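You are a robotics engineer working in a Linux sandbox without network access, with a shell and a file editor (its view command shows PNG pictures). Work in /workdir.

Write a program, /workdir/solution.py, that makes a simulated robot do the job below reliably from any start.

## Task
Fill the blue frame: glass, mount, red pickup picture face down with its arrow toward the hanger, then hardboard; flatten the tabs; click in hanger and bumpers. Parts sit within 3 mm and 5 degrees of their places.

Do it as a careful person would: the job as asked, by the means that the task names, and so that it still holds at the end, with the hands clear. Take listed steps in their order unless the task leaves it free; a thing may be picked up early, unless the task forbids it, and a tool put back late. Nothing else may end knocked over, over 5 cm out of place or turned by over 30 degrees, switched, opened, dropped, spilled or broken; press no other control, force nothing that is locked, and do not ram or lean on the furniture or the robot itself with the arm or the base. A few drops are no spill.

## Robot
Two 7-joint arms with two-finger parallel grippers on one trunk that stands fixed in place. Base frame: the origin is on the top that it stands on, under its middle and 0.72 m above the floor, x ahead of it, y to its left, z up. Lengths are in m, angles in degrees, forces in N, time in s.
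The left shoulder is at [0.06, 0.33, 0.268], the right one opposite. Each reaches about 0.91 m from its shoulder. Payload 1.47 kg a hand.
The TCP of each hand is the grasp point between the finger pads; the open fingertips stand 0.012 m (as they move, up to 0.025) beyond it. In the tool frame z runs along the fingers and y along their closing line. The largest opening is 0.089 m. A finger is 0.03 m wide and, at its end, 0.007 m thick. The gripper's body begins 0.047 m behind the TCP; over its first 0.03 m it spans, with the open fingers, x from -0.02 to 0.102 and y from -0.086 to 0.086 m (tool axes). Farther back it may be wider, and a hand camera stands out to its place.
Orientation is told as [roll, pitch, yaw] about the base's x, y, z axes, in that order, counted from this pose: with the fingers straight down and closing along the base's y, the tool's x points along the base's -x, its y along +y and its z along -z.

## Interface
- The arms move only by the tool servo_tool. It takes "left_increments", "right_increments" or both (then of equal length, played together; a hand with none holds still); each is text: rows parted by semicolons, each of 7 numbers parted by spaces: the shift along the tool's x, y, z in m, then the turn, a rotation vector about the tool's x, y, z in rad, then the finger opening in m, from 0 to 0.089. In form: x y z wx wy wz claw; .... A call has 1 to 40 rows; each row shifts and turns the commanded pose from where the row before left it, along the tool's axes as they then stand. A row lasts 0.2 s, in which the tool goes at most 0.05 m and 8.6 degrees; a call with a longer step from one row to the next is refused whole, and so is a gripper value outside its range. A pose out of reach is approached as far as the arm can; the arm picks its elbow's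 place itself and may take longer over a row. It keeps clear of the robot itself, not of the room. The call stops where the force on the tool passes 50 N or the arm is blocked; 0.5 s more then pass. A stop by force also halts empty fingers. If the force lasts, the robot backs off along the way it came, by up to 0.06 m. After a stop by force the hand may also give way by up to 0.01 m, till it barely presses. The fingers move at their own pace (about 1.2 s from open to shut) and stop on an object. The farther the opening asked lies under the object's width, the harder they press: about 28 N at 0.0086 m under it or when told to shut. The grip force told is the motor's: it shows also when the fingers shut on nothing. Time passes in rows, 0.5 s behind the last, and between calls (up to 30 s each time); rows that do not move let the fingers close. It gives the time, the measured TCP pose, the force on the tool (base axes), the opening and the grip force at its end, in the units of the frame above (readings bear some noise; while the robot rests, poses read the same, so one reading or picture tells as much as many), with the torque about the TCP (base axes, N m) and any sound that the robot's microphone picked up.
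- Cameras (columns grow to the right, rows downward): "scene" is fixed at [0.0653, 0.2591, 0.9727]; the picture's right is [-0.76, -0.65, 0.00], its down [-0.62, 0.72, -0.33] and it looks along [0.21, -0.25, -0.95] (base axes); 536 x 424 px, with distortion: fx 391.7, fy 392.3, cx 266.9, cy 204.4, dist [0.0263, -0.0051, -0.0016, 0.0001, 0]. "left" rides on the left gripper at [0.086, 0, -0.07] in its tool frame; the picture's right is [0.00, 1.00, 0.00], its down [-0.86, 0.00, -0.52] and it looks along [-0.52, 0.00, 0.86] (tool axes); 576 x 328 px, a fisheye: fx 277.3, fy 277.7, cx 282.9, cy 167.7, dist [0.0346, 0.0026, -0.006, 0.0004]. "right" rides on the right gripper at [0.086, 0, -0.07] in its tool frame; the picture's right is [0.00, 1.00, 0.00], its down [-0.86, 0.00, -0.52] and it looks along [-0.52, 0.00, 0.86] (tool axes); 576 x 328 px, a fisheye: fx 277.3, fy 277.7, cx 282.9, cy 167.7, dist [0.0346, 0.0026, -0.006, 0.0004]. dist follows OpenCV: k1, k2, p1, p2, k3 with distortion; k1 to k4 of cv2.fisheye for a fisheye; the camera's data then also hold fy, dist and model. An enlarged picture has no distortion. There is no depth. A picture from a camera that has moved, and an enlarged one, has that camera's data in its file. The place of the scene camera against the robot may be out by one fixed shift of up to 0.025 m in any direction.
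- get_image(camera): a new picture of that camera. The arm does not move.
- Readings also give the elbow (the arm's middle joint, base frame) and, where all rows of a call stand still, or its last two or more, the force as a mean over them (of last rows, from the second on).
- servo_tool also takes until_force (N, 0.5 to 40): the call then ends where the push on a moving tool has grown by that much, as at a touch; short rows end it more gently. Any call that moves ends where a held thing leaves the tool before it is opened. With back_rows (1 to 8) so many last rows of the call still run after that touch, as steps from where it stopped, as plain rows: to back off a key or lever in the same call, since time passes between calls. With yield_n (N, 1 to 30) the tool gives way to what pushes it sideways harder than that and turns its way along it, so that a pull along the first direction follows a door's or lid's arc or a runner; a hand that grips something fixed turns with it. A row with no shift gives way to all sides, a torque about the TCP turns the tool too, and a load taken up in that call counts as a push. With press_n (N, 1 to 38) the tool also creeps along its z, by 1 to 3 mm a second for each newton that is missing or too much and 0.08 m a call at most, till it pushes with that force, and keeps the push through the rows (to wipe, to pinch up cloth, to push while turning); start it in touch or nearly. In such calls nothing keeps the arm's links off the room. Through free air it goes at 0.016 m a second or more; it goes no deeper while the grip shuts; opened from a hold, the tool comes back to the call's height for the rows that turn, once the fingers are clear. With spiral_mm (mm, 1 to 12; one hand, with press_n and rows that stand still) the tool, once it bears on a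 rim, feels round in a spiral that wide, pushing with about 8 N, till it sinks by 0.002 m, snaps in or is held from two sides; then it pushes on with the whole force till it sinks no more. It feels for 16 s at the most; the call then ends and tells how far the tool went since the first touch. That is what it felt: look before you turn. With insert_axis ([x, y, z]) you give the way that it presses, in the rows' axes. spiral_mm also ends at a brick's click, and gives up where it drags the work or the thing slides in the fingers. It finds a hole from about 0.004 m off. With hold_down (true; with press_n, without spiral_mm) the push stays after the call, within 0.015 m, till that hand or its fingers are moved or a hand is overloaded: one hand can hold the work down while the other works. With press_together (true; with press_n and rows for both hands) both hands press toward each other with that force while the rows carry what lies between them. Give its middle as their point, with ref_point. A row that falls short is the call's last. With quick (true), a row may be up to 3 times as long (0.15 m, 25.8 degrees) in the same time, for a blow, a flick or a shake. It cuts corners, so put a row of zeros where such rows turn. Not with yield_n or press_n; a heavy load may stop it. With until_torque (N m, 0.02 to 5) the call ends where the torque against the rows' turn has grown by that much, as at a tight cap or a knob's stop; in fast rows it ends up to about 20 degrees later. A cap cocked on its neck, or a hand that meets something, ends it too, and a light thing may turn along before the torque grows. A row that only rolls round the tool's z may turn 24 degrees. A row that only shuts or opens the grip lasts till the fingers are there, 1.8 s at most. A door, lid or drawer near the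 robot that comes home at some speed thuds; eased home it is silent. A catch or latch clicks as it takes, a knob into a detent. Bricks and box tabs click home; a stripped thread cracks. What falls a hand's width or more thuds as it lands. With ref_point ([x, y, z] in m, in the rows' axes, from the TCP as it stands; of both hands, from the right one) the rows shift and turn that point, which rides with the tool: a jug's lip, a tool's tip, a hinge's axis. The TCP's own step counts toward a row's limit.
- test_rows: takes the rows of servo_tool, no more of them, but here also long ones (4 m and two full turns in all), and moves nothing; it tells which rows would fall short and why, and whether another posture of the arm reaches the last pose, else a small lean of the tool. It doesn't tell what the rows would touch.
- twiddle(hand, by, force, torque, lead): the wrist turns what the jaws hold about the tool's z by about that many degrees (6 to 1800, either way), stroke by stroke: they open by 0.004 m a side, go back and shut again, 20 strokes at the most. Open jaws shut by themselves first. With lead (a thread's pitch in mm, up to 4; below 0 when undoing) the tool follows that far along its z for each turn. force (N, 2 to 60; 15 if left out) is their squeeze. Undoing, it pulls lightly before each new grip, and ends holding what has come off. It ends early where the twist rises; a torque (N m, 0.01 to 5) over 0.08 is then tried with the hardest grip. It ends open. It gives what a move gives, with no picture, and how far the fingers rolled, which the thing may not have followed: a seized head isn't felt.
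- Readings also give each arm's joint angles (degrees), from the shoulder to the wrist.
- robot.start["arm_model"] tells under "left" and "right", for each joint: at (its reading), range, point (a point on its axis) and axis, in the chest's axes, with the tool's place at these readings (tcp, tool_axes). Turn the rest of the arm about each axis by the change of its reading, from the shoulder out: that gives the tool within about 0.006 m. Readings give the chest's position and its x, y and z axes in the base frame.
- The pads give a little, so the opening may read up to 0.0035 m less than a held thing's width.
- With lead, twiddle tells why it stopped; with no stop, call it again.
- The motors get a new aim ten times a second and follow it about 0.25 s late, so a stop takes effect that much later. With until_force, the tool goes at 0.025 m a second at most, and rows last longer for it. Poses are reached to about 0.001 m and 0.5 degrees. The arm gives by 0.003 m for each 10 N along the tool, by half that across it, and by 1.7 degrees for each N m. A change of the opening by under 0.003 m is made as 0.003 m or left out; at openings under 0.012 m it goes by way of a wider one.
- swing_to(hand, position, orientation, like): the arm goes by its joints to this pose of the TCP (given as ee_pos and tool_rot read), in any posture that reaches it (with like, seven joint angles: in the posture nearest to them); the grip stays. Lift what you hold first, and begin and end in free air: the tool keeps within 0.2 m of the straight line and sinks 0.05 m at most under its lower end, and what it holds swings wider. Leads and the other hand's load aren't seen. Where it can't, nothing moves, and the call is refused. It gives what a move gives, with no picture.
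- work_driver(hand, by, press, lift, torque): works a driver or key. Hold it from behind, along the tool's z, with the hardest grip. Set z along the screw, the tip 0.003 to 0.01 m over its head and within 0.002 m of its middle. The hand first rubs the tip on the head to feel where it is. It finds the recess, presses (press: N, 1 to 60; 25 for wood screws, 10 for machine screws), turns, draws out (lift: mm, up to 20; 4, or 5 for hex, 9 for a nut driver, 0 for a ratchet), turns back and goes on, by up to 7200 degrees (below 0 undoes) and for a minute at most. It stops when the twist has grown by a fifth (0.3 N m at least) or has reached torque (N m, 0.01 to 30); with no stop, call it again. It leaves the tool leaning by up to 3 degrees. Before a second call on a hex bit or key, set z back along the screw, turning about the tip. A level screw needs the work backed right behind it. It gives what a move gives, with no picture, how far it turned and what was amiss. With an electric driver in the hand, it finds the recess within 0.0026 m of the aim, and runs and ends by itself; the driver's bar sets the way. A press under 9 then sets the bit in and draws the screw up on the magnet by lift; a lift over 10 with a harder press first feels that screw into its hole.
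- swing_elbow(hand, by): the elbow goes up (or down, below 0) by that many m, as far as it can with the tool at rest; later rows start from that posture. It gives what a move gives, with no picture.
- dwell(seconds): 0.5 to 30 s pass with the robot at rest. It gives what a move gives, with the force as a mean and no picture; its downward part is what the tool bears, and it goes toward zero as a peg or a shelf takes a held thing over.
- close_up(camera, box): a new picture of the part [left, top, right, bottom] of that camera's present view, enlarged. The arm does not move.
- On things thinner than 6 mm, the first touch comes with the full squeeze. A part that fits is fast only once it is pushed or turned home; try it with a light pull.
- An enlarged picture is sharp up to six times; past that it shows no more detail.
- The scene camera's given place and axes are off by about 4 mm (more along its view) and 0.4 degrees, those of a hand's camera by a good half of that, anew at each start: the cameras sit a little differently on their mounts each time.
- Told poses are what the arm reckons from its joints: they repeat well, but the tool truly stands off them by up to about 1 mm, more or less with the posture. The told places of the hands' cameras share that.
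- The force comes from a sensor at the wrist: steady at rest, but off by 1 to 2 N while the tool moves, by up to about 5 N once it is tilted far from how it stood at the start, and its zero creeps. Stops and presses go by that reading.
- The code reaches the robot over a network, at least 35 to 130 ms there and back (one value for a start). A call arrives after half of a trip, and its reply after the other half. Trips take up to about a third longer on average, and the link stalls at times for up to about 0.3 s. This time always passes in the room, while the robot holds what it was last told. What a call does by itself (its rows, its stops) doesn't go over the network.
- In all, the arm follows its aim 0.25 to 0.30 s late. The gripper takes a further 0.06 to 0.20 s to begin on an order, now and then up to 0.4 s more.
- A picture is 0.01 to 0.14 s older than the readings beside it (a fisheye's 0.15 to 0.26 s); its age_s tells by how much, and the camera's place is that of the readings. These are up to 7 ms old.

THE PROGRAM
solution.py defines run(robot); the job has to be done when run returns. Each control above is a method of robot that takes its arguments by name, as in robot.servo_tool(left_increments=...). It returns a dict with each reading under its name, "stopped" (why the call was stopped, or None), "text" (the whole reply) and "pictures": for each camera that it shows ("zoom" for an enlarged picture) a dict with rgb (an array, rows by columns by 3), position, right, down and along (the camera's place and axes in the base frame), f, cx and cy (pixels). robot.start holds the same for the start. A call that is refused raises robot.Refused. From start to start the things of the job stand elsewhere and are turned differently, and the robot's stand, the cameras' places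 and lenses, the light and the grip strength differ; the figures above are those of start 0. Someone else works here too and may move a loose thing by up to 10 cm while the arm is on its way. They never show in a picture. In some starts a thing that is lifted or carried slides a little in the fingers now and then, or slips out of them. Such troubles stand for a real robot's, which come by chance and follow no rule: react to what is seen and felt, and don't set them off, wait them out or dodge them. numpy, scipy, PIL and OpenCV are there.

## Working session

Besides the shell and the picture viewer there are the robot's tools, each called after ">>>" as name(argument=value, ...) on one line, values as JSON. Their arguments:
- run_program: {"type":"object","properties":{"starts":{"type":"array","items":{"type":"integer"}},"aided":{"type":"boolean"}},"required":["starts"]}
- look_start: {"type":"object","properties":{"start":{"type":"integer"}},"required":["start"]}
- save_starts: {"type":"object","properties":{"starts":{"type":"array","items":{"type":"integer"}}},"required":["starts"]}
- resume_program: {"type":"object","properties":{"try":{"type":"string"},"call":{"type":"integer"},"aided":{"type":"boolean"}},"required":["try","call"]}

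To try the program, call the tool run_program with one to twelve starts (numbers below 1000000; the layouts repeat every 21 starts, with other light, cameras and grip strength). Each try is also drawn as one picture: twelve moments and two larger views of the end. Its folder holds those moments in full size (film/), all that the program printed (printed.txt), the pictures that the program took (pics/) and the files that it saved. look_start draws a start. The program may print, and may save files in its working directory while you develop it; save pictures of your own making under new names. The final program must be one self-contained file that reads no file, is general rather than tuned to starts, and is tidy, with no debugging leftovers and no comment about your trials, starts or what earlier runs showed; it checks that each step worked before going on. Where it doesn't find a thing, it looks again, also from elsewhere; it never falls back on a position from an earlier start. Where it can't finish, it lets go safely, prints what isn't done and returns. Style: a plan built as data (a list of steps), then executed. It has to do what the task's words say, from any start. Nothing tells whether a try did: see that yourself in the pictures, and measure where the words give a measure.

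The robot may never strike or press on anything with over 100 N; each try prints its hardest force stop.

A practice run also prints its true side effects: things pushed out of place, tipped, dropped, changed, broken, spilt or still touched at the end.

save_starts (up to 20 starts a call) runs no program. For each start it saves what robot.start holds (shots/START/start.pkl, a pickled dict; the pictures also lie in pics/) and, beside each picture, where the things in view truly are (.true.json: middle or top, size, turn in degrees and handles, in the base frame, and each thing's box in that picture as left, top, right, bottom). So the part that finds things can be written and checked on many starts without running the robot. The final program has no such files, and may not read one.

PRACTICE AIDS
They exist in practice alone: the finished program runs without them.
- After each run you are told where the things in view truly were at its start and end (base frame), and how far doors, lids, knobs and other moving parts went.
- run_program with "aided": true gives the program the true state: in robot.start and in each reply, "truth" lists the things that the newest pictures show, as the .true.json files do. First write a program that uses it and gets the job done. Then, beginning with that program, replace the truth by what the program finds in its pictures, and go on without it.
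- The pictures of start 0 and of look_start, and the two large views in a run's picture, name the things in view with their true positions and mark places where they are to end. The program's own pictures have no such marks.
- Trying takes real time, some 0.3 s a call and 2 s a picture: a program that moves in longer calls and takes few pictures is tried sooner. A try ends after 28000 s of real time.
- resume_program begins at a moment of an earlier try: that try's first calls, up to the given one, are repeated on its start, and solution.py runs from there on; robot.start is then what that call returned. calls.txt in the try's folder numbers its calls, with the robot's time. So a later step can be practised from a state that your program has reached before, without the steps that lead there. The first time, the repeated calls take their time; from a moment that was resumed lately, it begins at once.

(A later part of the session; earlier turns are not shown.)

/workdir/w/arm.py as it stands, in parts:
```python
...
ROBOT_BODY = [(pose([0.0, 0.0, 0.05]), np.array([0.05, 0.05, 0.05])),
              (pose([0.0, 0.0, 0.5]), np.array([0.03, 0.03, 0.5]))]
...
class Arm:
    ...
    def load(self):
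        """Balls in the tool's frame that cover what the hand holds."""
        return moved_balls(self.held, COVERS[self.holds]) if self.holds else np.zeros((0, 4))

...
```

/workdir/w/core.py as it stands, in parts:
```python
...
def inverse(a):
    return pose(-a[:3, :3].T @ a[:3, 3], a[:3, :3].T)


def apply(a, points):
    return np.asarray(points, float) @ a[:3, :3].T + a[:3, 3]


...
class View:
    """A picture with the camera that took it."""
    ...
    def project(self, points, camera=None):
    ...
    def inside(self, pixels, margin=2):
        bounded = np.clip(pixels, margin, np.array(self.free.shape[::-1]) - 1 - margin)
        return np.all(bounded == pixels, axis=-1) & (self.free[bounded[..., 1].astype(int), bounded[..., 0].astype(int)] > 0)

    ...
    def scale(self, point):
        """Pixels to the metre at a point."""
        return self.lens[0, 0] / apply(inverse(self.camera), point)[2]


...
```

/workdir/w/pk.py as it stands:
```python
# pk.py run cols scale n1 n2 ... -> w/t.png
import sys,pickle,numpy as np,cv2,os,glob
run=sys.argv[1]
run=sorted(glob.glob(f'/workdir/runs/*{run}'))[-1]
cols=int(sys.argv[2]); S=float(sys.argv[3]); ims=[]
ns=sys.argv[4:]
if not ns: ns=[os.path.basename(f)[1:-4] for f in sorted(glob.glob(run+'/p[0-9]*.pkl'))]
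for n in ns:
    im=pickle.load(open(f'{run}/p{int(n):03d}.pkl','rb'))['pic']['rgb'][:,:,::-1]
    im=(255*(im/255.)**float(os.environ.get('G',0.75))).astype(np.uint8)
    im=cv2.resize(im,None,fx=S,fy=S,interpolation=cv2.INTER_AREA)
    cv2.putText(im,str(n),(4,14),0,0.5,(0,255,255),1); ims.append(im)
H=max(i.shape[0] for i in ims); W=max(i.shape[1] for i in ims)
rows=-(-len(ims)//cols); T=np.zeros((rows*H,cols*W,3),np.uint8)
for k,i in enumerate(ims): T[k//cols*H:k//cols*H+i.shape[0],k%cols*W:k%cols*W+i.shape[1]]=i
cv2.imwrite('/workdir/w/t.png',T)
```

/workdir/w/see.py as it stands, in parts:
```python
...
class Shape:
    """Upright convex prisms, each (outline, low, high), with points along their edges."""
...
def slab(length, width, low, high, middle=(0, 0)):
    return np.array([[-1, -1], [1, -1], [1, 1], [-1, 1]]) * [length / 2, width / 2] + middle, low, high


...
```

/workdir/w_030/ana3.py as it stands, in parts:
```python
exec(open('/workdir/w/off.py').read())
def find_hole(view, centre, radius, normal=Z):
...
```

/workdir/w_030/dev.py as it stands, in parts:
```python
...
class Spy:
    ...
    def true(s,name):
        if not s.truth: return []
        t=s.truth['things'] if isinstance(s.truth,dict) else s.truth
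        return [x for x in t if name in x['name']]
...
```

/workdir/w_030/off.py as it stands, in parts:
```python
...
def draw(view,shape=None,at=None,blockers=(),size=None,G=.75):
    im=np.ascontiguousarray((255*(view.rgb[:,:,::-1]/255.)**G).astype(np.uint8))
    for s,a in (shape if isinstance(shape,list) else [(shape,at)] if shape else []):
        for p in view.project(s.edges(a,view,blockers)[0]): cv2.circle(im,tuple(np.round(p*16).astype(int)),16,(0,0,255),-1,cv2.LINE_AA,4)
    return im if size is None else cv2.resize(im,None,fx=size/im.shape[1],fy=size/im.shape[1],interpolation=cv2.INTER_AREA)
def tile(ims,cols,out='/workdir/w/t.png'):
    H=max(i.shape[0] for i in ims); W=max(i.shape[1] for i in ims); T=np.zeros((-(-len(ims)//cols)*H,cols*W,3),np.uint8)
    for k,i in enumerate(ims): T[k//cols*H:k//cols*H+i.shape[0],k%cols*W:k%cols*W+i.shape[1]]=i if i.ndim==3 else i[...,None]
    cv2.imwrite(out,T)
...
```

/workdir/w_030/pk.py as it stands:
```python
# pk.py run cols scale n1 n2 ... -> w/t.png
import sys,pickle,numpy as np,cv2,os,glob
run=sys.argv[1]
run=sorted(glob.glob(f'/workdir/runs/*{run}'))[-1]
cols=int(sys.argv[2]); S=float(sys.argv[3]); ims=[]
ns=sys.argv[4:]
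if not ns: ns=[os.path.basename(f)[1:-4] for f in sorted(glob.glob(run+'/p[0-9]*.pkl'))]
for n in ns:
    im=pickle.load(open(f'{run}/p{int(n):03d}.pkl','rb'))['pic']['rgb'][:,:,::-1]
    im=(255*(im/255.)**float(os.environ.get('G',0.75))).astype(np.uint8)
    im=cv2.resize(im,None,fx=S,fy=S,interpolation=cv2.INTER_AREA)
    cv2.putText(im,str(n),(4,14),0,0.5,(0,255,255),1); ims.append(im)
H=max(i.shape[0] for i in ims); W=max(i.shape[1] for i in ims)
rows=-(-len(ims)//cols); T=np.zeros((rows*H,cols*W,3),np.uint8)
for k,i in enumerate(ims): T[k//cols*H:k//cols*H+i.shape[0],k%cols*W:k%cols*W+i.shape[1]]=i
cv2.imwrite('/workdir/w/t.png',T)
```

```bash
cd /workdir && sed -n '/^STEP 10/,$p' runs/034_start63/log.txt | grep -v ' pic ' | cut -c1-190 | head -90
```

```text
STEP 10 click in the hanger call 317 t 504.2
#318 507 sw r [ 387.4 -170.2  112.9] [   0    0 -150] F [-0.6  0.   0.1] w 87.9 q [ 28 -10  -2 148   0  41  -4]   
#320 510 sw r [ 397.2 -180.2  112.5] [  0 -15  90] F [-1.   0.   0.4] w 87.9 q [ 16 -11   2 151  25  37  89]   
#322 516 sw r [ 406.9 -169.8  112.1] [  0   0 -30] F [-0.6 -0.2 -0.1] w 87.9 q [  27   -6   -2  145    0   41 -125]   
FOUND hanger 90 [ 390.95 -158.61    6.3 ] -6 {0: 59, 90: 123, 180: 70}
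#324 526 se r [ 407.  -169.8  112.1] [  0   0 -30] F [-0.3 -0.2 -0.2] w 58.0 q [  27   -6   -2  145    0   41 -125]   
#325 528 sw r [ 390.1 -163.5   71.4] [  0   0 -96] F [-0.6 -0.4 -0.3] w 58.0 q [ 25  -2   2 149   0  33 -57]   
HOVER right hanger 129 [ 0.45  0.   -0.33  0.   -0.3  -0.  ]
#328 532 se r [ 390.9 -163.    35.2] [  0   0 -96] F [-0.5 -0.2  0.8] w 58.0 q [ 25   4   2 150  -1  26 -56] {'until_force': 3.0} TOUCH 
DOWN [-0.21 -0.04 -8.42  0.1  -0.2   0.1 ]
#329 533 se r [ 390.5 -163.3   71.8] [  0   0 -96] F [-0.2 -0.2 -0.2] w 58.0 q [ 24  -2   2 149   0  33 -57]   
#330 536 sw r [ 429.5 -379.8  330.1] [   0    0 -180] F [-0.5 -0.2  0. ] w 58.0 q [ -7 -21  -1 121   0  80  -8]   
#331 537 se l [430.6 379.1 329.8] [  0   0 180] F [0.1 0.4 0.6] w 57.7 q [ -7 -20   0 120   0  80  -8]   
#332 538 se r [ 429.7 -379.4  329.7] [   0    0 -180] F [-0.2  0.2  0. ] w 29.3 q [ -7 -21  -1 121   0  80  -8]   
#333 540 se l [430.5 379.1 329.8] [  0   0 180] F [0.2 0.5 0.6] w 28.7 q [ -7 -20   0 120   0  80  -8]   
TROUBLE the hanger is out of the fingers' reach call 333 ['click_in', 'fetch_part', 'pick_part']
#334 543 sw l [270.1 247.2 324.9] [ 0 10 90] F [0.9 0.6 1. ] w 28.7 q [ 12 -53   0 143  10  89 -79]   
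#336 546 sw l [293.1 270.2 325.2] [   0   10 -180] F [0.4 0.8 0.4] w 28.7 q [ 16 -57   1 146  -2  82  17]   
#338 550 sw l [270.3 236.4 324.2] [  0  20 -90] F [-1.   0.3 -0.4] w 28.7 q [ 37 -40   2 135 -14  97 129]   
#340 554 sw l [345.7 195.  308.5] [  0  -5 135] F [-0.3  0.4  0.9] w 28.7 q [ 26 -28   0 129  -2  84 -18]   
#342 556 sw l [430.2 378.8 330. ] [  0   0 180] F [0.2 0.4 0.8] w 28.7 q [ -7 -21   0 121   0  80  -8]   
#343 559 sw r [ 269.7 -246.4  324.6] [  0  10 -90] F [-0.6 -0.1  0.1] w 29.3 q [ 12 -54   0 143  10  88 -79]   
#345 562 sw r [ 293.1 -269.9  324.7] [  0  10 180] F [-0.7 -0.3  0.3] w 29.3 q [ 16 -57   1 146  -2  81  17]   
#347 565 sw r [ 269.9 -236.2  324.3] [ 0 20 90] F [ 1.2 -0.4 -0.3] w 29.3 q [ 37 -40   3 135 -14  97 129]   
#349 569 sw r [ 345.1 -194.9  308.2] [   0   -5 -135] F [-0.1 -0.1 -0.1] w 29.3 q [ 26 -28   0 129  -2  84 -18]   
SPOTS bumper [([142, -129, 0], 1.14), ([132, -287, 0], 1.12), ([371, -195, 0], 0.79), ([310, -358, 0], 0.77), ([226, -238, 0], 0.44), ([162, -487, 0], 0.32)]
SPOTS hanger [([397, -164, 0], 0.12), ([310, 177, 0], 0.06), ([-30, -244, 0], 0.04)]
#351 574 se r [ 344.9 -195.   308.1] [   0   -5 -135] F [ 0.   0.  -0.2] w 87.6 q [ 26 -28   0 129  -2  84 -18]   
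#352 576 sw r [ 387.3 -169.9  112.6] [   0    0 -150] F [-0.6  0.   0.1] w 87.6 q [ 24  -9   2 148   1  42  -4]   
#354 579 sw r [ 396.7 -180.1  111.8] [  0 -15  90] F [-1.   0.4  0.3] w 87.6 q [ 16 -11   2 151  24  37  89]   
#356 584 sw r [ 406.8 -169.9  112.7] [  0   0 -30] F [-0.4  0.  -0.2] w 87.6 q [  28   -6   -3  145    0   42 -125]   
FOUND hanger 90 [ 391.08 -158.66    6.28] -6 {0: 58, 90: 124, 180: 66}
#358 594 se r [ 406.7 -170.   112.6] [  0   0 -30] F [-0.5 -0.1  0. ] w 57.7 q [  28   -6   -3  145    0   42 -125]   
#359 596 sw r [ 390.2 -163.3   71.1] [  0   0 -96] F [-0.3  0.   0.2] w 57.7 q [ 25  -2   2 149   0  33 -57]   
HOVER right hanger 127 [ 0.22  0.   -0.19  0.    0.06  0.  ]
#362 600 se r [ 390.6 -162.8   35.4] [  0   0 -96] F [-0.2 -0.1  0.8] w 57.7 q [ 25   4   2 149   0  26 -57] {'until_force': 3.0} TOUCH 
DOWN [ 0.14 -0.27 -8.64  0.2  -0.1  -0.19]
#363 601 se r [ 390.4 -163.3   71.6] [  0   0 -96] F [-0.1  0.   0.2] w 57.7 q [ 25  -2   2 149   0  33 -57]   
#364 603 sw r [ 430.  -380.3  329.6] [  0   0 180] F [-0.4 -0.2 -0.1] w 57.7 q [ -7 -20  -1 121   0  80  -7]   
#365 606 se l [430.1 379.8 329.9] [  0   0 180] F [0.  0.6 0.4] w 57.7 q [ -7 -21   0 121   0  80  -8]   
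#366 607 se r [ 430.5 -379.8  330.4] [  0   0 180] F [-0.4  0.  -0.2] w 28.4 q [ -7 -20  -1 120   0  80  -7]   
#367 608 se l [430.1 379.7 329.9] [  0   0 180] F [0.1 0.7 0.6] w 28.7 q [ -7 -21   0 121   0  80  -8]   
TROUBLE the hanger is out of the fingers' reach call 367 ['click_in', 'fetch_part', 'pick_part']
#368 611 sw l [269.5 246.4 324.8] [ 0 10 90] F [0.8 0.9 1. ] w 28.7 q [ 12 -54   0 143  10  88 -79]   
#370 614 sw l [293.1 269.7 324.9] [  0  10 180] F [0.1 1.  0.4] w 28.7 q [ 16 -57   1 146  -2  81  17]   
#372 617 sw l [269.9 235.6 324.3] [  0  20 -90] F [-1.1  0.3 -0.6] w 28.7 q [ 37 -40   3 135 -14  97 129]   
#374 621 sw l [345.7 194.5 307.9] [  0  -5 135] F [-0.1  0.7  0.5] w 28.7 q [ 26 -28   0 129  -2  83 -18]   
#376 624 sw l [430.4 378.8 329.5] [   0    0 -180] F [0.1 0.8 0.6] w 28.7 q [ -7 -21   0 121   0  80  -7]   
#377 626 sw r [ 269.6 -246.8  324.4] [  0  10 -90] F [-0.5  0.2  0.5] w 28.4 q [ 12 -54   0 143   9  88 -79]   
#379 629 sw r [ 292.7 -270.   325. ] [  0  10 180] F [-0.6  0.2 -0.2] w 28.4 q [ 16 -57   1 146  -2  81  17]   
#381 633 sw r [ 270.1 -236.2  323.7] [ 0 20 90] F [ 1.  -0.3 -0.5] w 28.4 q [ 37 -40   2 135 -14  97 129]   
#383 637 sw r [ 345.3 -195.1  308.1] [   0   -5 -135] F [-0.2 -0.1  0.1] w 28.4 q [ 26 -28   0 129  -1  84 -18]   
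SPOTS bumper [([142, -129, 0], 1.16), ([132, -287, 0], 1.14), ([371, -195, 0], 0.79), ([310, -358, 0], 0.76), ([226, -239, 0], 0.44), ([228, -191, 0], 0.31)]
SPOTS hanger [([397, -164, 0], 0.12), ([310, 177, 0], 0.06), ([15, -143, 0], 0.04)]
#385 642 se r [ 345.2 -195.2  308.1] [   0   -5 -135] F [ 0.   0.3 -0.1] w 87.9 q [ 26 -28   0 129  -2  84 -18]   
#386 644 sw r [ 387.  -169.4  112.7] [   0    0 -150] F [ 0.1 -0.2  0.4] w 87.9 q [ 24  -9   2 148   1  42  -4]   
#388 647 sw r [ 396.9 -180.3  112. ] [  0 -15  90] F [-0.8  0.3  0.3] w 87.9 q [ 18 -11   1 151  24  37  89]   
#390 652 sw r [ 407.  -169.7  112.3] [  0   0 -30] F [-0.6  0.1  0. ] w 87.9 q [  28   -6   -4  145    0   41 -125]   
FOUND hanger 90 [ 391.15 -158.69    6.51] -6 {0: 61, 90: 123, 180: 70}
#392 662 se r [ 407.  -169.6  112.3] [  0   0 -30] F [-0.5  0.  -0.1] w 58.0 q [  28   -6   -3  145    0   41 -125]   
#393 664 sw r [ 389.9 -163.3   72.3] [  0   0 -96] F [-0.2 -0.1  0.2] w 58.0 q [ 26  -2   1 149   0  33 -57]   
HOVER right hanger 125 [ 0.44  0.   -0.9   0.   -0.21 -0.  ]
#396 668 se r [ 390.9 -161.8   35.1] [  0   0 -96] F [-0.4 -0.4  0.7] w 58.0 q [ 26   5   1 149   0  26 -57] {'until_force': 3.0} TOUCH 
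DOWN [ 0.48 -0.36 -8.11  0.1  -0.1  -0.26]
#397 669 se r [ 391.  -161.9   72.6] [  0   0 -96] F [-0.2  0.1  0.3] w 58.0 q [ 25  -2   2 149   0  33 -57]   
#398 671 sw r [ 429.7 -380.   331.1] [  0   0 180] F [-0.4  0.   0. ] w 58.0 q [ -7 -21  -1 121   0  80  -8]   
#399 673 se l [430.1 379.9 329.5] [   0    0 -180] F [0.2 0.6 0.5] w 57.7 q [ -7 -21  -1 121   0  80  -7]   
#400 675 se r [ 429.8 -379.7  329.6] [   0    0 -180] F [-0.2  0.   0.1] w 28.7 q [ -7 -20  -1 121   0  80  -8]   
#401 676 se l [430.1 379.7 329.5] [   0    0 -180] F [-0.1  0.8  0.5] w 28.7 q [ -7 -21  -1 121   0  80  -7]   
TROUBLE the hanger is out of the fingers' reach call 401 ['click_in', 'fetch_part', 'pick_part']
#402 678 sw l [269.8 246.5 324.7] [ 0 10 90] F [0.7 0.8 1.3] w 28.7 q [ 12 -54   0 143  10  88 -79]   
#404 681 sw l [292.9 270.  324.5] [   0   10 -180] F [0.5 0.8 0.1] w 28.7 q [ 17 -57   0 146  -3  81  17]   
#406 685 sw l [269.9 235.7 324.1] [  0  20 -90] F [-1.1  0.  -0.3] w 28.7 q [ 37 -40   2 135 -14  97 129]   
#408 689 sw l [345.4 194.7 308.3] [  0  -5 135] F [-0.5  0.7  0.6] w 28.7 q [ 26 -28   0 129  -2  83 -18]   
#410 691 sw l [430.1 380.3 330.3] [   0    0 -180] F [-0.1  0.6  0.6] w 28.7 q [ -7 -20  -1 120   0  80  -7]   
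#411 693 sw r [ 269.4 -246.9  325.3] [  0  10 -90] F [-0.8  0.2  0.6] w 28.7 q [ 12 -53   0 143   9  89 -79]   
#413 696 sw r [ 292.6 -269.8  324.8] [  0  10 180] F [-0.6  0.1 -0.1] w 28.7 q [ 16 -57   1 146  -3  81  17]   
#415 700 sw r [ 270.3 -236.   323.5] [ 0 20 90] F [ 0.8 -0.5 -0.3] w 28.7 q [ 37 -40   3 135 -14  97 129]   
#417 704 sw r [ 345.  -194.7  308.1] [   0   -5 -135] F [-0.3  0.1  0.4] w 28.7 q [ 26 -28   0 129  -1  83 -18]   
SPOTS bumper [([142, -129, 0], 1.16), ([131, -287, 0], 1.14), ([370, -195, 0], 0.8), ([310, -358, 0], 0.76), ([226, -239, 0], 0.44), ([162, -487, 0], 0.31)]
SPOTS hanger [([397, -164, 0], 0.11), ([310, 176, 0], 0.06), ([9, -141, 0], 0.04)]
#419 709 se r [ 345.  -194.8  307.9] [   0   -5 -135] F [-0.5  0.   0.3] w 88.4 q [ 26 -28   0 129  -1  83 -18]   
#420 711 sw r [ 387.2 -169.4  112.2] [   0    0 -150] F [-0.6  0.1  0.4] w 88.4 q [ 24  -9   3 148   0  41  -4]   
#422 714 sw r [ 396.7 -179.9  112.1] [  0 -15  90] F [-0.8  0.3  0.6] w 88.4 q [ 17 -11   1 151  24  37  89]   
#424 719 sw r [ 406.6 -170.   112.7] [  0   0 -30] F [-0.3  0.2  0.3] w 88.4 q [  28   -6   -4  145    0   41 -125]   
FOUND hanger 90 [ 391.19 -158.72    6.3 ] -6 {0: 53, 90: 118, 180: 65}
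#426 729 se r [ 406.7 -169.8  112.8] [  0   0 -30] F [-0.5  0.1  0.3] w 58.3 q [  28   -6   -3  145    0   41 -125]   
#427 731 sw r [ 390.5 -163.1   71.2] [  0   0 -96] F [-0.1  0.3  0.8] w 58.3 q [ 26  -2   1 149   0  33 -57]   
HOVER right hanger 129 [ 0.12  0.   -0.34  0.    0.07  0.  ]
#430 735 se r [ 391.  -162.7   35.3] [  0   0 -96] F [-0.6 -0.3  0.9] w 58.3 q [ 26   4   1 150   0  26 -57] {'until_force': 3.0} TOUCH 
```

```bash
cd /workdir && python w/pk.py 034_start63 3 0.5 319 321 323 326 327 && ls runs/034_start63/*.pkl | sed -n '40,70p' | xargs -n1 basename | tr '\n' ' '
```

```text
Traceback (most recent call last):
  File "/workdir/w/pk.py", line 9, in <module>
    im=pickle.load(open(f'{run}/p{int(n):03d}.pkl','rb'))['pic']['rgb'][:,:,::-1]
                   ~~~~^^^^^^^^^^^^^^^^^^^^^^^^^^^^^^^^^
FileNotFoundError: [Errno 2] No such file or directory: '/workdir/runs/034_start63/p326.pkl'
```

```bash
cd /workdir && grep -E '^#3(1|2)[0-9] pic' runs/034_start63/log.txt; python w/pk.py 034_start63 2 0.6 319 321 323 327; cat w/pk.py
```

```text
#317 pic right [145, 0, 428, 283] flatten the tabs
#319 pic right [230, 71, 343, 184] click in the hanger
#321 pic right [232, 71, 345, 183] click in the hanger
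#323 pic right [231, 71, 344, 184] click in the hanger
#327 pic right [222, 96, 357, 232] click in the hanger
# pk.py run cols scale n1 n2 ... -> w/t.png
import sys,pickle,numpy as np,cv2,os,glob
run=sys.argv[1]
run=sorted(glob.glob(f'/workdir/runs/*{run}'))[-1]
cols=int(sys.argv[2]); S=float(sys.argv[3]); ims=[]
ns=sys.argv[4:]
if not ns: ns=[os.path.basename(f)[1:-4] for f in sorted(glob.glob(run+'/p[0-9]*.pkl'))]
for n in ns:
    im=pickle.load(open(f'{run}/p{int(n):03d}.pkl','rb'))['pic']['rgb'][:,:,::-1]
    im=(255*(im/255.)**float(os.environ.get('G',0.75))).astype(np.uint8)
    im=cv2.resize(im,None,fx=S,fy=S,interpolation=cv2.INTER_AREA)
    cv2.putText(im,str(n),(4,14),0,0.5,(0,255,255),1); ims.append(im)
H=max(i.shape[0] for i in ims); W=max(i.shape[1] for i in ims)
rows=-(-len(ims)//cols); T=np.zeros((rows*H,cols*W,3),np.uint8)
for k,i in enumerate(ims): T[k//cols*H:k//cols*H+i.shape[0],k%cols*W:k%cols*W+i.shape[1]]=i
cv2.imwrite('/workdir/w/t.png',T)
```

View /workdir/w/t.png

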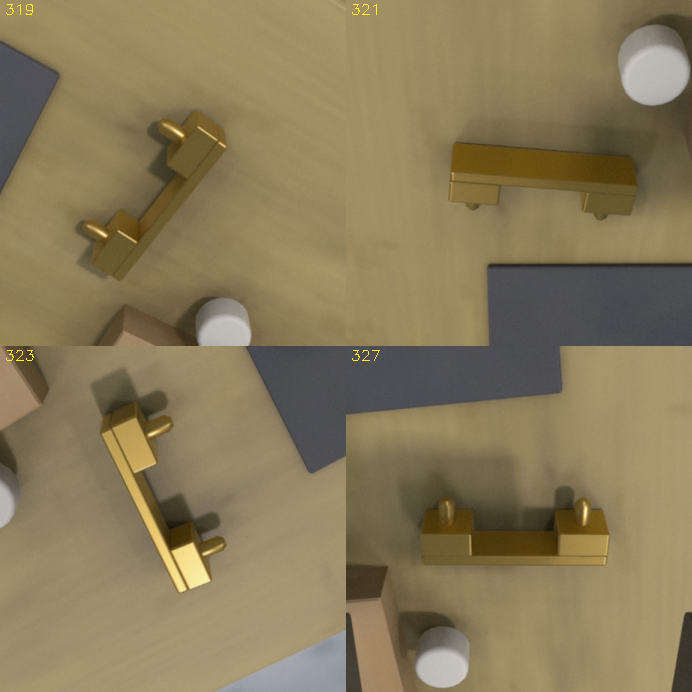

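```bash
cd /workdir && sed -n '/^STEP 11/,$p' runs/034_start80/log.txt | sed 's/ q \[[^]]*\]//' | grep -v -E ' sw .* 3[0-9][0-9]\.?[0-9]? *\]|pic .*(145|14[0-9]),' | sed -E 's/ +/ /g' | cut -c1-170 | head -100
```

```text
STEP 11 click in the bumper 1 call 355 t 578.7
#357 582 se l [430.5 379.6 329.7] [ 0 0 180] F [ 0. 0.1 -0.2] w 88.5 
#358 585 sw l [106. 27.9 106.2] [ 0 15 45] F [ 0.1 -0.1 -0.3] w 88.5 
#359 pic left [227, 75, 339, 187] click in the bumper 1
#360 588 se l [105.9 27.8 385.7] [ 0 15 45] F [ 0.1 0.1 -0.3] w 88.5 
#361 590 sw l [ 94.8 -3.7 112. ] [ 0 -15 165] F [ 0.3 0. -0.1] w 88.5 
#362 pic left [225, 75, 338, 188] click in the bumper 1
#363 593 sw l [295.1 92. 78.5] [ 0 0 180] F [ 0.1 0. -0.3] w 88.5 
#364 598 sw l [105.6 -25.9 106. ] [ 0 15 -45] F [ 0.1 -0.1 -0.3] w 88.5 
#365 pic left [226, 75, 339, 188] click in the bumper 1
FOUND bumper 180 [83.99 0.35 10.34] 0 {0: 12, 90: 19, 180: 21}
#366 601 se l [105.8 -25.9 105.8] [ 0 15 -45] F [ 0.2 -0.2 -0.2] w 12.0 
#368 609 sw l [91.8 -1.8 78.9] [ 0 -15 165] F [ 0. 0.1 -0.2] w 12.0 
#370 pic left [216, 91, 350, 225] click in the bumper 1
HOVER left bumper 25 [-5.73 -2.01 0. 0. 0. 0. ]
#371 614 se l [76.3 2.1 39.5] [ 0 -15 165] F [ 0.2 0. -0.3] w 12.0 {'until_force': 3.0} TOUCH 
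DOWN [ 0.43 0.76 -3.72 0.1 -0. -0. ]
#372 615 se l [86.9 0.7 79.6] [ 0 -15 165] F [-0.2 -0.1 0.1] w 12.0 
#374 620 se r [ 429.7 -379.5 330.1] [ 0 0 180] F [ 0.2 0. -0.1] w 12.0 
#375 623 sw r [106.1 -22.4 75.4] [ 0 30 -45] F [-0.2 0. 0.1] w 12.0 
#377 pic right [218, 109, 349, 240] click in the bumper 1
HOVER right bumper 12 [-1.64 -2.99 0. 0. 0. 0. ]
#378 628 se r [89. -2.5 36.9] [ 0 30 -45] F [ 0.1 -0.1 0.3] w 12.0 {'until_force': 3.0} 
DOWN [ 0.37 0.57 -0.32 -0.05 0. 0.09]
#379 629 se r [89.9 -1.6 39.2] [ 0 30 -45] F [ 1. -1.1 5.1] w 0.0 
WIDTH 0.0
#380 630 se r [90. -1.7 39.4] [ 0 30 -45] F [-0.1 -0.2 -0.5] w 12.0 
TROUBLE the fingers did not close on the bumper call 380 ['click_in', 'fetch_part', 'pick_part', 'with_either_arm', '<lambda>', 'take']
#381 632 se r [102.9 -16.5 71.3] [ 0 30 -45] F [-0.4 -0.5 0.4] w 12.0 
#384 pic left [135, 0, 430, 295] click in the bumper 1
#386 pic left [134, 0, 430, 296] click in the bumper 1
#388 pic left [135, 0, 431, 295] click in the bumper 1
#390 pic left [135, 0, 430, 295] click in the bumper 1
#393 pic right [133, 0, 432, 299] click in the bumper 1
#395 pic right [133, 0, 432, 299] click in the bumper 1
#397 pic right [132, 0, 431, 299] click in the bumper 1
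#399 pic right [132, 0, 432, 299] click in the bumper 1
SPOTS bumper [([82, 4, 0], 1.02), ([268, -354, 0], 0.95), ([189, -156, 0], 0.95), ([211, -375, 0], 0.84), ([228, -238, 0], 0.45), ([232, -182, 0], 0.35)]
SPOTS hanger [([311, 173, 0], 0.08), ([66, 4, 0], 0.06)]
#401 671 se l [430. 379.5 329.3] [ 0 0 180] F [-0.1 -0.1 -0.4] w 87.6 
#402 674 sw l [108.7 31.2 105.9] [ 0 15 45] F [-0.2 -0.1 -0.4] w 87.6 
#403 pic left [226, 74, 339, 187] click in the bumper 1
#404 676 se l [108.4 31.2 286.5] [ 0 15 45] F [ 0. -0.2 -0.1] w 87.6 
#405 679 sw l [ 97.9 -0.3 111.6] [ 0 -15 165] F [-0.1 0. -0.2] w 87.6 
#406 pic left [226, 76, 338, 188] click in the bumper 1
#408 686 sw l [108.3 -22.9 105.8] [ 0 15 -45] F [ 0.1 -0.1 -0.4] w 87.6 
#409 pic left [227, 76, 339, 188] click in the bumper 1
FOUND bumper 90 [81.53 1.9 7.95] 177 {0: 13, 90: 20, 180: 20}
#410 690 se l [109. -23.3 106. ] [ 0 15 -45] F [ 0.1 -0.2 -0.4] w 11.5 
#412 695 se l [430.2 379.7 330. ] [ 0 0 -180] F [-0.2 -0.2 -0.1] w 27.7 
#413 696 se r [ 430. -379.5 330.3] [ 0 0 -180] F [ 0. -0.4 0.1] w 28.0 
TROUBLE the bumper is out of the fingers' reach call 413 ['click_in', 'fetch_part', 'pick_part']
#415 pic left [135, 0, 431, 296] click in the bumper 1
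#417 pic left [135, 0, 430, 296] click in the bumper 1
#419 pic left [134, 0, 429, 296] click in the bumper 1
#421 pic left [136, 0, 431, 295] click in the bumper 1
#424 pic right [133, 0, 432, 299] click in the bumper 1
#426 pic right [132, 0, 431, 299] click in the bumper 1
#428 pic right [133, 0, 432, 299] click in the bumper 1
#430 pic right [133, 0, 432, 299] click in the bumper 1
SPOTS bumper [([82, 5, 0], 1.03), ([188, -154, 0], 0.99), ([268, -354, 0], 0.94), ([213, -377, 0], 0.87), ([228, -238, 0], 0.47), ([163, -486, 0], 0.32)]
SPOTS hanger [([310, 173, 0], 0.08), ([65, 3, 0], 0.05)]
#432 731 se l [430.3 379.4 329.8] [ 0 0 -180] F [-0.3 -0.1 -0.1] w 87.6 
#433 734 sw l [109.1 31.7 105.2] [ 0 15 45] F [ 0.1 -0.1 0.1] w 87.6 
#434 pic left [227, 75, 340, 188] click in the bumper 1
#435 736 se l [109. 32. 285.9] [ 0 15 45] F [-0.3 -0.4 0. ] w 87.6 
#436 739 sw l [ 97.5 0.6 111.7] [ 0 -15 165] F [ 0. -0.1 -0.1] w 87.6 
#437 pic left [226, 75, 338, 188] click in the bumper 1
#439 746 sw l [108.4 -22. 105.8] [ 0 15 -45] F [-0.2 0.2 -0.3] w 87.6 
#440 pic left [227, 75, 340, 187] click in the bumper 1
FOUND bumper 180 [81.4 5. 9.84] 0 {0: 12, 90: 21, 180: 21}
#441 750 se l [108.9 -22. 105.8] [ 0 15 -45] F [-0.3 0.2 -0.3] w 12.3 
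#443 757 sw l [89.3 2.4 78. ] [ 0 -15 165] F [ 0. 0.2 -0.2] w 12.3 
#445 pic left [215, 93, 349, 226] click in the bumper 1
HOVER left bumper 18 [-1.4 1.41 0. 0. 0. 0. ]
#446 761 se l [76.1 4.4 36.5] [ 0 -15 165] F [-0.6 0.9 2.4] w 12.9 {'until_force': 3.0} 
DOWN [-1. 0.23 -0.74 0.18 0.2 0.29]
#447 767 se l [77.3 3.4 38.9] [ 0 -15 165] F [0.3 0.3 6.7] w 4.5 
WIDTH 4.5
#448 768 se l [84.3 3.3 63.7] [ 0 -15 165] F [-0.5 0.4 0. ] w 0.0 stopped in row 3 (left hand): the held thing left the tool; the commanded pose is now the measured one 
TROUBLE the left hand did not get through: stopped in row 3 (left hand): the held thing left the tool; the commanded pose is now the measured one call 448 ['click_in', 'f
LOST bumper
#449 769 se l [ 94.3 0.7 103. ] [ 0 -15 165] F [-0.6 0. -0.1] w 0.0 
#451 pic left [135, 0, 430, 295] click in the bumper 1
#453 pic left [135, 0, 431, 296] click in the bumper 1
#455 pic left [134, 0, 429, 295] click in the bumper 1
#457 pic left [135, 0, 431, 295] click in the bumper 1
#460 pic right [132, 0, 432, 299] click in the bumper 1
#462 pic right [132, 0, 431, 299] click in the bumper 1
#464 pic right [132, 0, 432, 299] click in the bumper 1
#466 pic right [133, 0, 432, 299] click in the bumper 1
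SPOTS bumper [([81, 4, 0], 1.01), ([188, -155, 0], 0.98), ([268, -354, 0], 0.95), ([212, -377, 0], 0.87), ([227, -238, 0], 0.51), ([229, -190, 0], 0.33)]
SPOTS hanger [([310, 171, 0], 0.07), ([65, 4, 0], 0.06)]
#468 807 se l [430. 379. 329.6] [ 0 0 -180] F [-0.1 0. -0.2] w 87.9 
#469 809 sw l [108. 30.6 105.8] [ 0 15 45] F [-0.1 0.3 -0.2] w 87.9 
#470 pic left [227, 75, 340, 188] click in the bumper 1
#471 812 se l [108. 30.7 386.4] [ 0 15 45] F [-0.2 -0.3 -0.3] w 87.9 
#472 815 sw l [ 96.8 -0.2 112.1] [ 0 -15 165] F [ 0. 0.2 -0.4] w 87.9 
#473 pic left [226, 75, 339, 188] click in the bumper 1
#475 822 sw l [107.4 -22.8 105.5] [ 0 15 -45] F [ 0. 0.4 -0.2] w 87.9 
```

```bash
cd /workdir && python w/pk.py 034_start80 3 0.55 359 362 365 370 377 445
```

```text
(no output)
```

View /workdir/w/t.png

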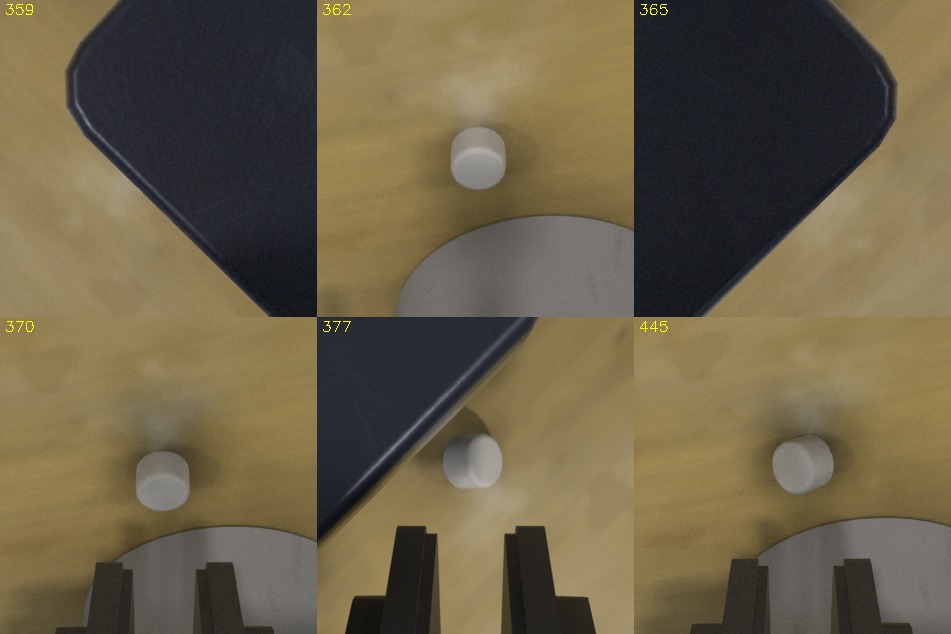

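```bash
cd /workdir && sed -n '/^STEP 10/,/^STEP 11/p' runs/034_start80/log.txt | sed 's/ q \[[^]]*\]//' | sed -E 's/ +/ /g' | cut -c1-170 | head -32; python - <<'E'
import json,glob
for n in (17,38):
  for f in glob.glob(f'/workdir/shots/{n}/pics/*.true.json'):
    d=json.load(open(f)); d=d['things'] if isinstance(d,dict) else d
    for t in d:
        if t['centre'][0]<0.2 and abs(t['centre'][1])<0.2: print(n,f[-20:],{k:v for k,v in t.items() if k!='box'})
E
```

```text
STEP 10 click in the hanger call 298 t 490.3
#299 493 sw r [134.7 -49.1 112.9] [ 0 0 -105] F [ 0. -0.2 0. ] w 87.9 
#300 pic right [225, 68, 341, 185] click in the hanger
#301 497 sw r [149.2 -35. 293. ] [ 0 0 15] F [-0.3 -0.4 -0.1] w 87.9 
#303 499 se r [148.8 -35.4 112.6] [ 0 0 15] F [-0.1 -0.5 0.3] w 87.9 
#304 pic right [225, 69, 342, 186] click in the hanger
#305 501 se r [149.4 -35.5 212.8] [ 0 0 15] F [-0.1 -0.2 0.1] w 87.9 
#306 506 sw r [130.2 -29.9 112.4] [ 0 0 135] F [-0.2 -0.4 -0.1] w 87.9 
#307 pic right [224, 69, 341, 186] click in the hanger
FOUND hanger 90 [120.02 -45.1 5.69] -173 {0: 37, 90: 118, 180: 52}
#308 514 se r [130.2 -29.9 112.5] [ 0 0 135] F [-0.3 -0.5 -0.2] w 58.0 
#309 518 sw r [ 430. -379.8 330.2] [ 0 0 -180] F [ 0. -0.5 -0.2] w 58.0 
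#310 520 se l [429.8 379.4 329.6] [ 0 0 -180] F [ 0.1 -0.1 -0.4] w 58.0 
#311 523 sw l [122.1 -62.6 69.2] [ 0 -22 97] F [ 0.3 -0.3 -0.2] w 58.0 
#313 pic left [215, 97, 350, 232] click in the hanger
HOVER left hanger 133 [ 0.17 0. -0.97 0. 0.66 0. ]
#314 527 se l [120.1 -47. 26.9] [ 0 -22 97] F [ 0.3 0.1 -0.3] w 58.0 {'until_force': 3.0} 
DOWN [ 0.75 -0.02 0.96 0.13 -0.2 0.07]
#315 529 se l [119.9 -47.2 27.3] [ 0 -22 97] F [0.1 0. 0.2] w 44.0 
WIDTH 44.0
#316 530 se l [122. -63.9 69.1] [ 0 -22 97] F [ 0. 0.1 -0.4] w 44.0 
#317 531 se l [121.9 -63.3 108.4] [ 0 -22 97] F [ 0.3 -0.1 -0.6] w 44.0 
#318 534 sw l [330.1 9.6 148.9] [ 0 -45 -90] F [-0.3 0.3 0. ] w 44.0 
#320 pic left [217, 151, 348, 282] click in the hanger
HELD hanger 0.59 126 [-0.16 0. 0. 0. -0.53 -0. ]
#321 535 se r [ 430.1 -379.8 330. ] [ 0 0 -180] F [-0.2 -0.5 -0.1] w 26.0 
#322 539 sw r [330.9 -66. 157.6] [66 0 0] F [-0.2 0. 0.4] w 26.0 
#324 pic right [217, 100, 351, 233] click in the hanger
HOVER right hanger 58 [ 0.8 -0.17 0. 0. -0. -0.05]
#325 543 se r [331.8 -24. 140.7] [66 0 0] F [-0.1 0.3 0.1] w 26.0 {'until_force': 3.0} 
DOWN [-0.76 0.93 0.15 0.17 -0.09 -0.07]
#326 544 se r [331.9 -24.9 140.3] [66 0 0] F [-0.1 0.6 0.5] w 12.0 
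17 /000_scene.true.json {'name': 'wall bumper', 'centre': [0.189, -0.156, 0.008], 'size': [0.014, 0.014, 0.015], 'yaw': 7.0, 'tilt': 0, 'foot_top_z': [0.0, 0.015]}
17 /000_scene.true.json {'name': 'wall bumper', 'centre': [0.081, 0.001, 0.008], 'size': [0.014, 0.014, 0.015], 'yaw': 94.0, 'tilt': 0, 'foot_top_z': [0.0, 0.015]}
17 /000_scene.true.json {'name': 'brass hanger', 'centre': [0.12, -0.044, 0.006], 'size': [0.044, 0.012, 0.015], 'yaw': -173.0, 'tilt': 90, 'foot_top_z': [0.0, 0.012]}
17 /000_right.true.json {'name': 'wall bumper', 'centre': [0.189, -0.156, 0.008], 'size': [0.014, 0.014, 0.015], 'yaw': 7.0, 'tilt': 0, 'foot_top_z': [0.0, 0.015]}
17 /000_right.true.json {'name': 'wall bumper', 'centre': [0.081, 0.001, 0.008], 'size': [0.014, 0.014, 0.015], 'yaw': 94.0, 'tilt': 0, 'foot_top_z': [0.0, 0.015]}
17 /000_right.true.json {'name': 'brass hanger', 'centre': [0.12, -0.044, 0.006], 'size': [0.044, 0.012, 0.015], 'yaw': -173.0, 'tilt': 90, 'foot_top_z': [0.0, 0.012]}
17 s/000_left.true.json {'name': 'wall bumper', 'centre': [0.189, -0.156, 0.008], 'size': [0.014, 0.014, 0.015], 'yaw': 7.0, 'tilt': 0, 'foot_top_z': [0.0, 0.015]}
17 s/000_left.true.json {'name': 'wall bumper', 'centre': [0.081, 0.001, 0.008], 'size': [0.014, 0.014, 0.015], 'yaw': 94.0, 'tilt': 0, 'foot_top_z': [0.0, 0.015]}
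17 s/000_left.true.json {'name': 'brass hanger', 'centre': [0.12, -0.044, 0.006], 'size': [0.044, 0.012, 0.015], 'yaw': -173.0, 'tilt': 90, 'foot_top_z': [0.0, 0.012]}
38 /000_scene.true.json {'name': 'wall bumper', 'centre': [0.189, -0.156, 0.008], 'size': [0.014, 0.014, 0.015], 'yaw': 7.0, 'tilt': 0, 'foot_top_z': [0.0, 0.015]}
38 /000_scene.true.json {'name': 'wall bumper', 'centre': [0.081, 0.001, 0.008], 'size': [0.014, 0.014, 0.015], 'yaw': 94.0, 'tilt': 0, 'foot_top_z': [0.0, 0.015]}
38 /000_scene.true.json {'name': 'brass hanger', 'centre': [0.12, -0.044, 0.006], 'size': [0.044, 0.012, 0.015], 'yaw': -173.0, 'tilt': 90, 'foot_top_z': [0.0, 0.012]}
38 /000_right.true.json {'name': 'wall bumper', 'centre': [0.189, -0.156, 0.008], 'size': [0.014, 0.014, 0.015], 'yaw': 7.0, 'tilt': 0, 'foot_top_z': [0.0, 0.015]}
38 /000_right.true.json {'name': 'wall bumper', 'centre': [0.081, 0.001, 0.008], 'size': [0.014, 0.014, 0.015], 'yaw': 94.0, 'tilt': 0, 'foot_top_z': [0.0, 0.015]}
38 /000_right.true.json {'name': 'brass hanger', 'centre': [0.12, -0.044, 0.006], 'size': [0.044, 0.012, 0.015], 'yaw': -173.0, 'tilt': 90, 'foot_top_z': [0.0, 0.012]}
38 s/000_left.true.json {'name': 'wall bumper', 'centre': [0.189, -0.156, 0.008], 'size': [0.014, 0.014, 0.015], 'yaw': 7.0, 'tilt': 0, 'foot_top_z': [0.0, 0.015]}
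38 s/000_left.true.json {'name': 'wall bumper', 'centre': [0.081, 0.001, 0.008], 'size': [0.014, 0.014, 0.015], 'yaw': 94.0, 'tilt': 0, 'foot_top_z': [0.0, 0.015]}
38 s/000_left.true.json {'name': 'brass hanger', 'centre': [0.12, -0.044, 0.006], 'size': [0.044, 0.012, 0.015], 'yaw': -173.0, 'tilt': 90, 'foot_top_z': [0.0, 0.012]}
```

```bash
cd /workdir && python w/pk.py 034_start80 4 0.45 300 304 307 313 403 406 409 477; cat w/off.py
```

```text
import glob,pickle,sys,os
for _f in ('core','see','arm')+tuple(os.environ.get('MORE','').split()): exec(compile(open(f'/workdir/w/{_f}.py').read(),_f,'exec'))
np.set_printoptions(precision=2, suppress=True, linewidth=200)
def rundir(run): return sorted(glob.glob(f'/workdir/runs/*{run}'))[-1]
def load(run,n=None):
    out=[]
    for f in sorted(glob.glob(rundir(run)+'/p[0-9]*.pkl'),key=lambda f:int(os.path.basename(f)[1:-4])):
        k=int(os.path.basename(f)[1:-4])
        if n is not None and k not in n: continue
        d=pickle.load(open(f,'rb')); d['n']=k
        if d['camera']!='scene':
            r=d['read']; h=d['camera']
            d['tool']=pose(r[h+'_ee_pos'],Rotation.from_euler('xyz',r[h+'_tool_rot'],degrees=True).as_matrix()@TOOL_DOWN)
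        out.append(d)
    return out
def six(T): return np.r_[T[:3,3]*1000,np.degrees(rotvec(T[:3,:3]))]
def things(d):
    t=d['truth']; return (t['things'] if isinstance(t,dict) else t) or []
def known(P):
    k={}
    for d in P:
        for t in things(d): k[(t['name'],tuple(np.round(t['centre'],2)))]=t
    return list(k.values())
def draw(view,shape=None,at=None,blockers=(),size=None,G=.75):
    im=np.ascontiguousarray((255*(view.rgb[:,:,::-1]/255.)**G).astype(np.uint8))
    for s,a in (shape if isinstance(shape,list) else [(shape,at)] if shape else []):
        for p in view.project(s.edges(a,view,blockers)[0]): cv2.circle(im,tuple(np.round(p*16).astype(int)),16,(0,0,255),-1,cv2.LINE_AA,4)
    return im if size is None else cv2.resize(im,None,fx=size/im.shape[1],fy=size/im.shape[1],interpolation=cv2.INTER_AREA)
def tile(ims,cols,out='/workdir/w/t.png'):
    H=max(i.shape[0] for i in ims); W=max(i.shape[1] for i in ims); T=np.zeros((-(-len(ims)//cols)*H,cols*W,3),np.uint8)
    for k,i in enumerate(ims): T[k//cols*H:k//cols*H+i.shape[0],k%cols*W:k%cols*W+i.shape[1]]=i if i.ndim==3 else i[...,None]
    cv2.imwrite(out,T)
DATA=['018_start0','018_start8']+['019_start%d'%s for s in (11,16,17,19,23,26)]Traceback (most recent call last):
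  File "/workdir/w/pk.py", line 9, in <module>
    im=pickle.load(open(f'{run}/p{int(n):03d}.pkl','rb'))['pic']['rgb'][:,:,::-1]
                   ~~~~^^^^^^^^^^^^^^^^^^^^^^^^^^^^^^^^^
FileNotFoundError: [Errno 2] No such file or directory: '/workdir/runs/034_start80/p477.pkl'
```

View /workdir/w/t.png

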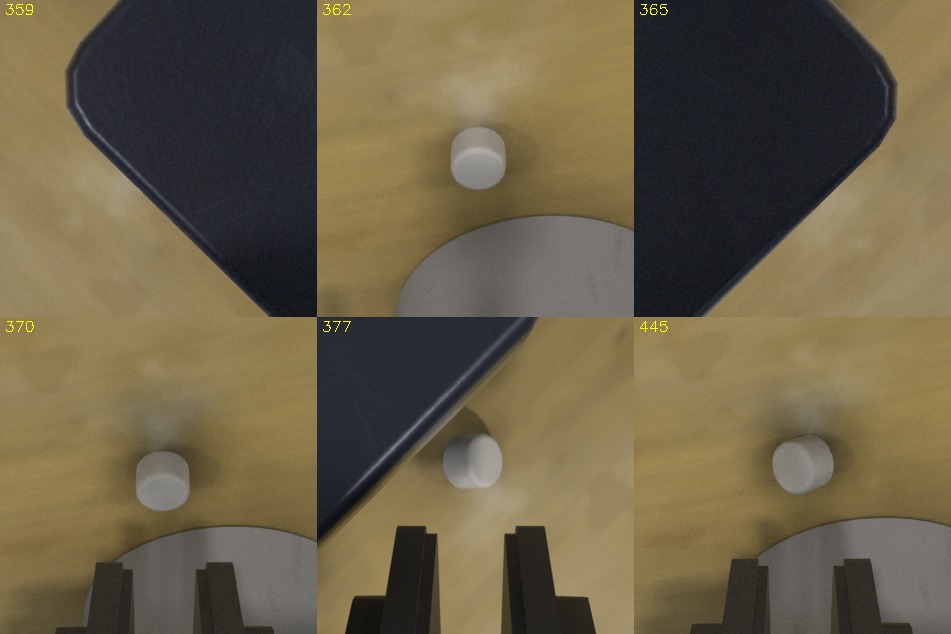

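```bash
cd /workdir && cat > w/a9.py <<'E'
exec(open('/workdir/w/off.py').read())
run=sys.argv[1]; p=np.array(list(map(float,sys.argv[2:5]))); r=float(sys.argv[5]); lo,hi=int(sys.argv[6]),int(sys.argv[7])
ims=[]
for d in load(run):
    if not lo<=d['n']<=hi: continue
    v=View(d['pic']); px=v.project(p)
    if not v.inside(px,8) or apply(inverse(v.camera),p)[2]<0: continue
    h=max(8,r*v.scale(p)); M=np.array([[80/h,0,80-80/h*px[0]],[0,80/h,80-80/h*px[1]]])
    im=cv2.warpAffine(draw(v),M,(160,160),flags=cv2.INTER_CUBIC); cv2.putText(im,str(d['n']),(3,12),0,0.45,(0,255,255),1); ims.append(im)
tile(ims[:42],7); print(len(ims))
E
python w/a9.py 034_start80 0.081 0.001 0.008 0.025 0 363
```

```text
19
```

View /workdir/w/t.png

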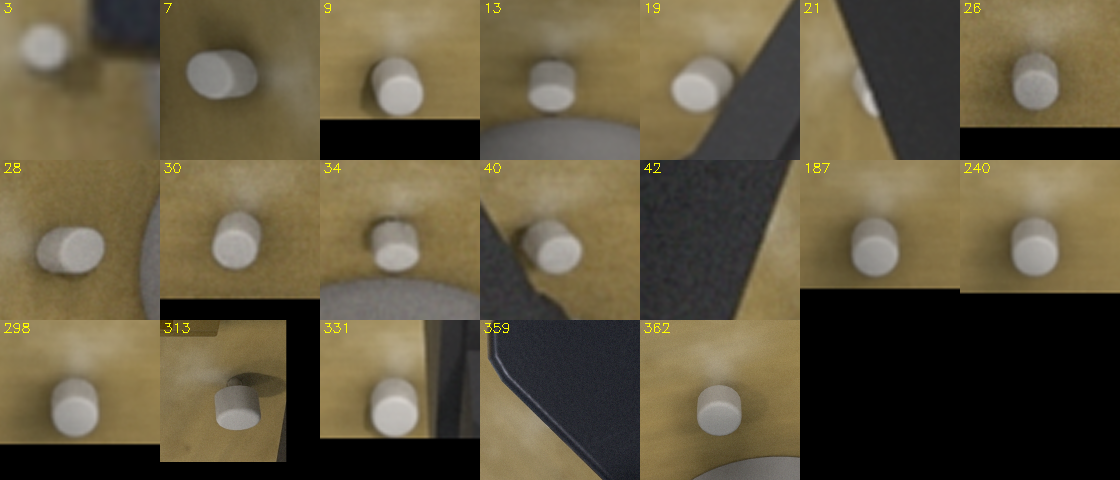

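```bash
cd /workdir && cat > w/a10.py <<'E'
exec(open('/workdir/w/off.py').read())
P={d['n']:d for d in load('034_start80')}
body=[(Shape(0.004,slab(2*h[0],2*h[1],-h[2],h[2])),at) for at,h in ROBOT_BODY]
ims=[]
for n in (13,34,42,359,365,377):
    v=View(P[n]['pic']); print(n,v.eye*1000,v.rgb.shape); ims.append(draw(v,body,size=380))
tile(ims,3)
E
python w/a10.py
```

```text
13 [461.8 -36.  270.6] (576, 576, 3)
34 [455.5  55.9 271.8] (576, 576, 3)
42 [269.1 292.2 419.6] (576, 576, 3)
359 [ 61.6 -17.8 196.7] (576, 576, 3)
365 [ 59.8  18.4 196.3] (576, 576, 3)
377 [ 78.5   5.9 179.5] (576, 576, 3)
```

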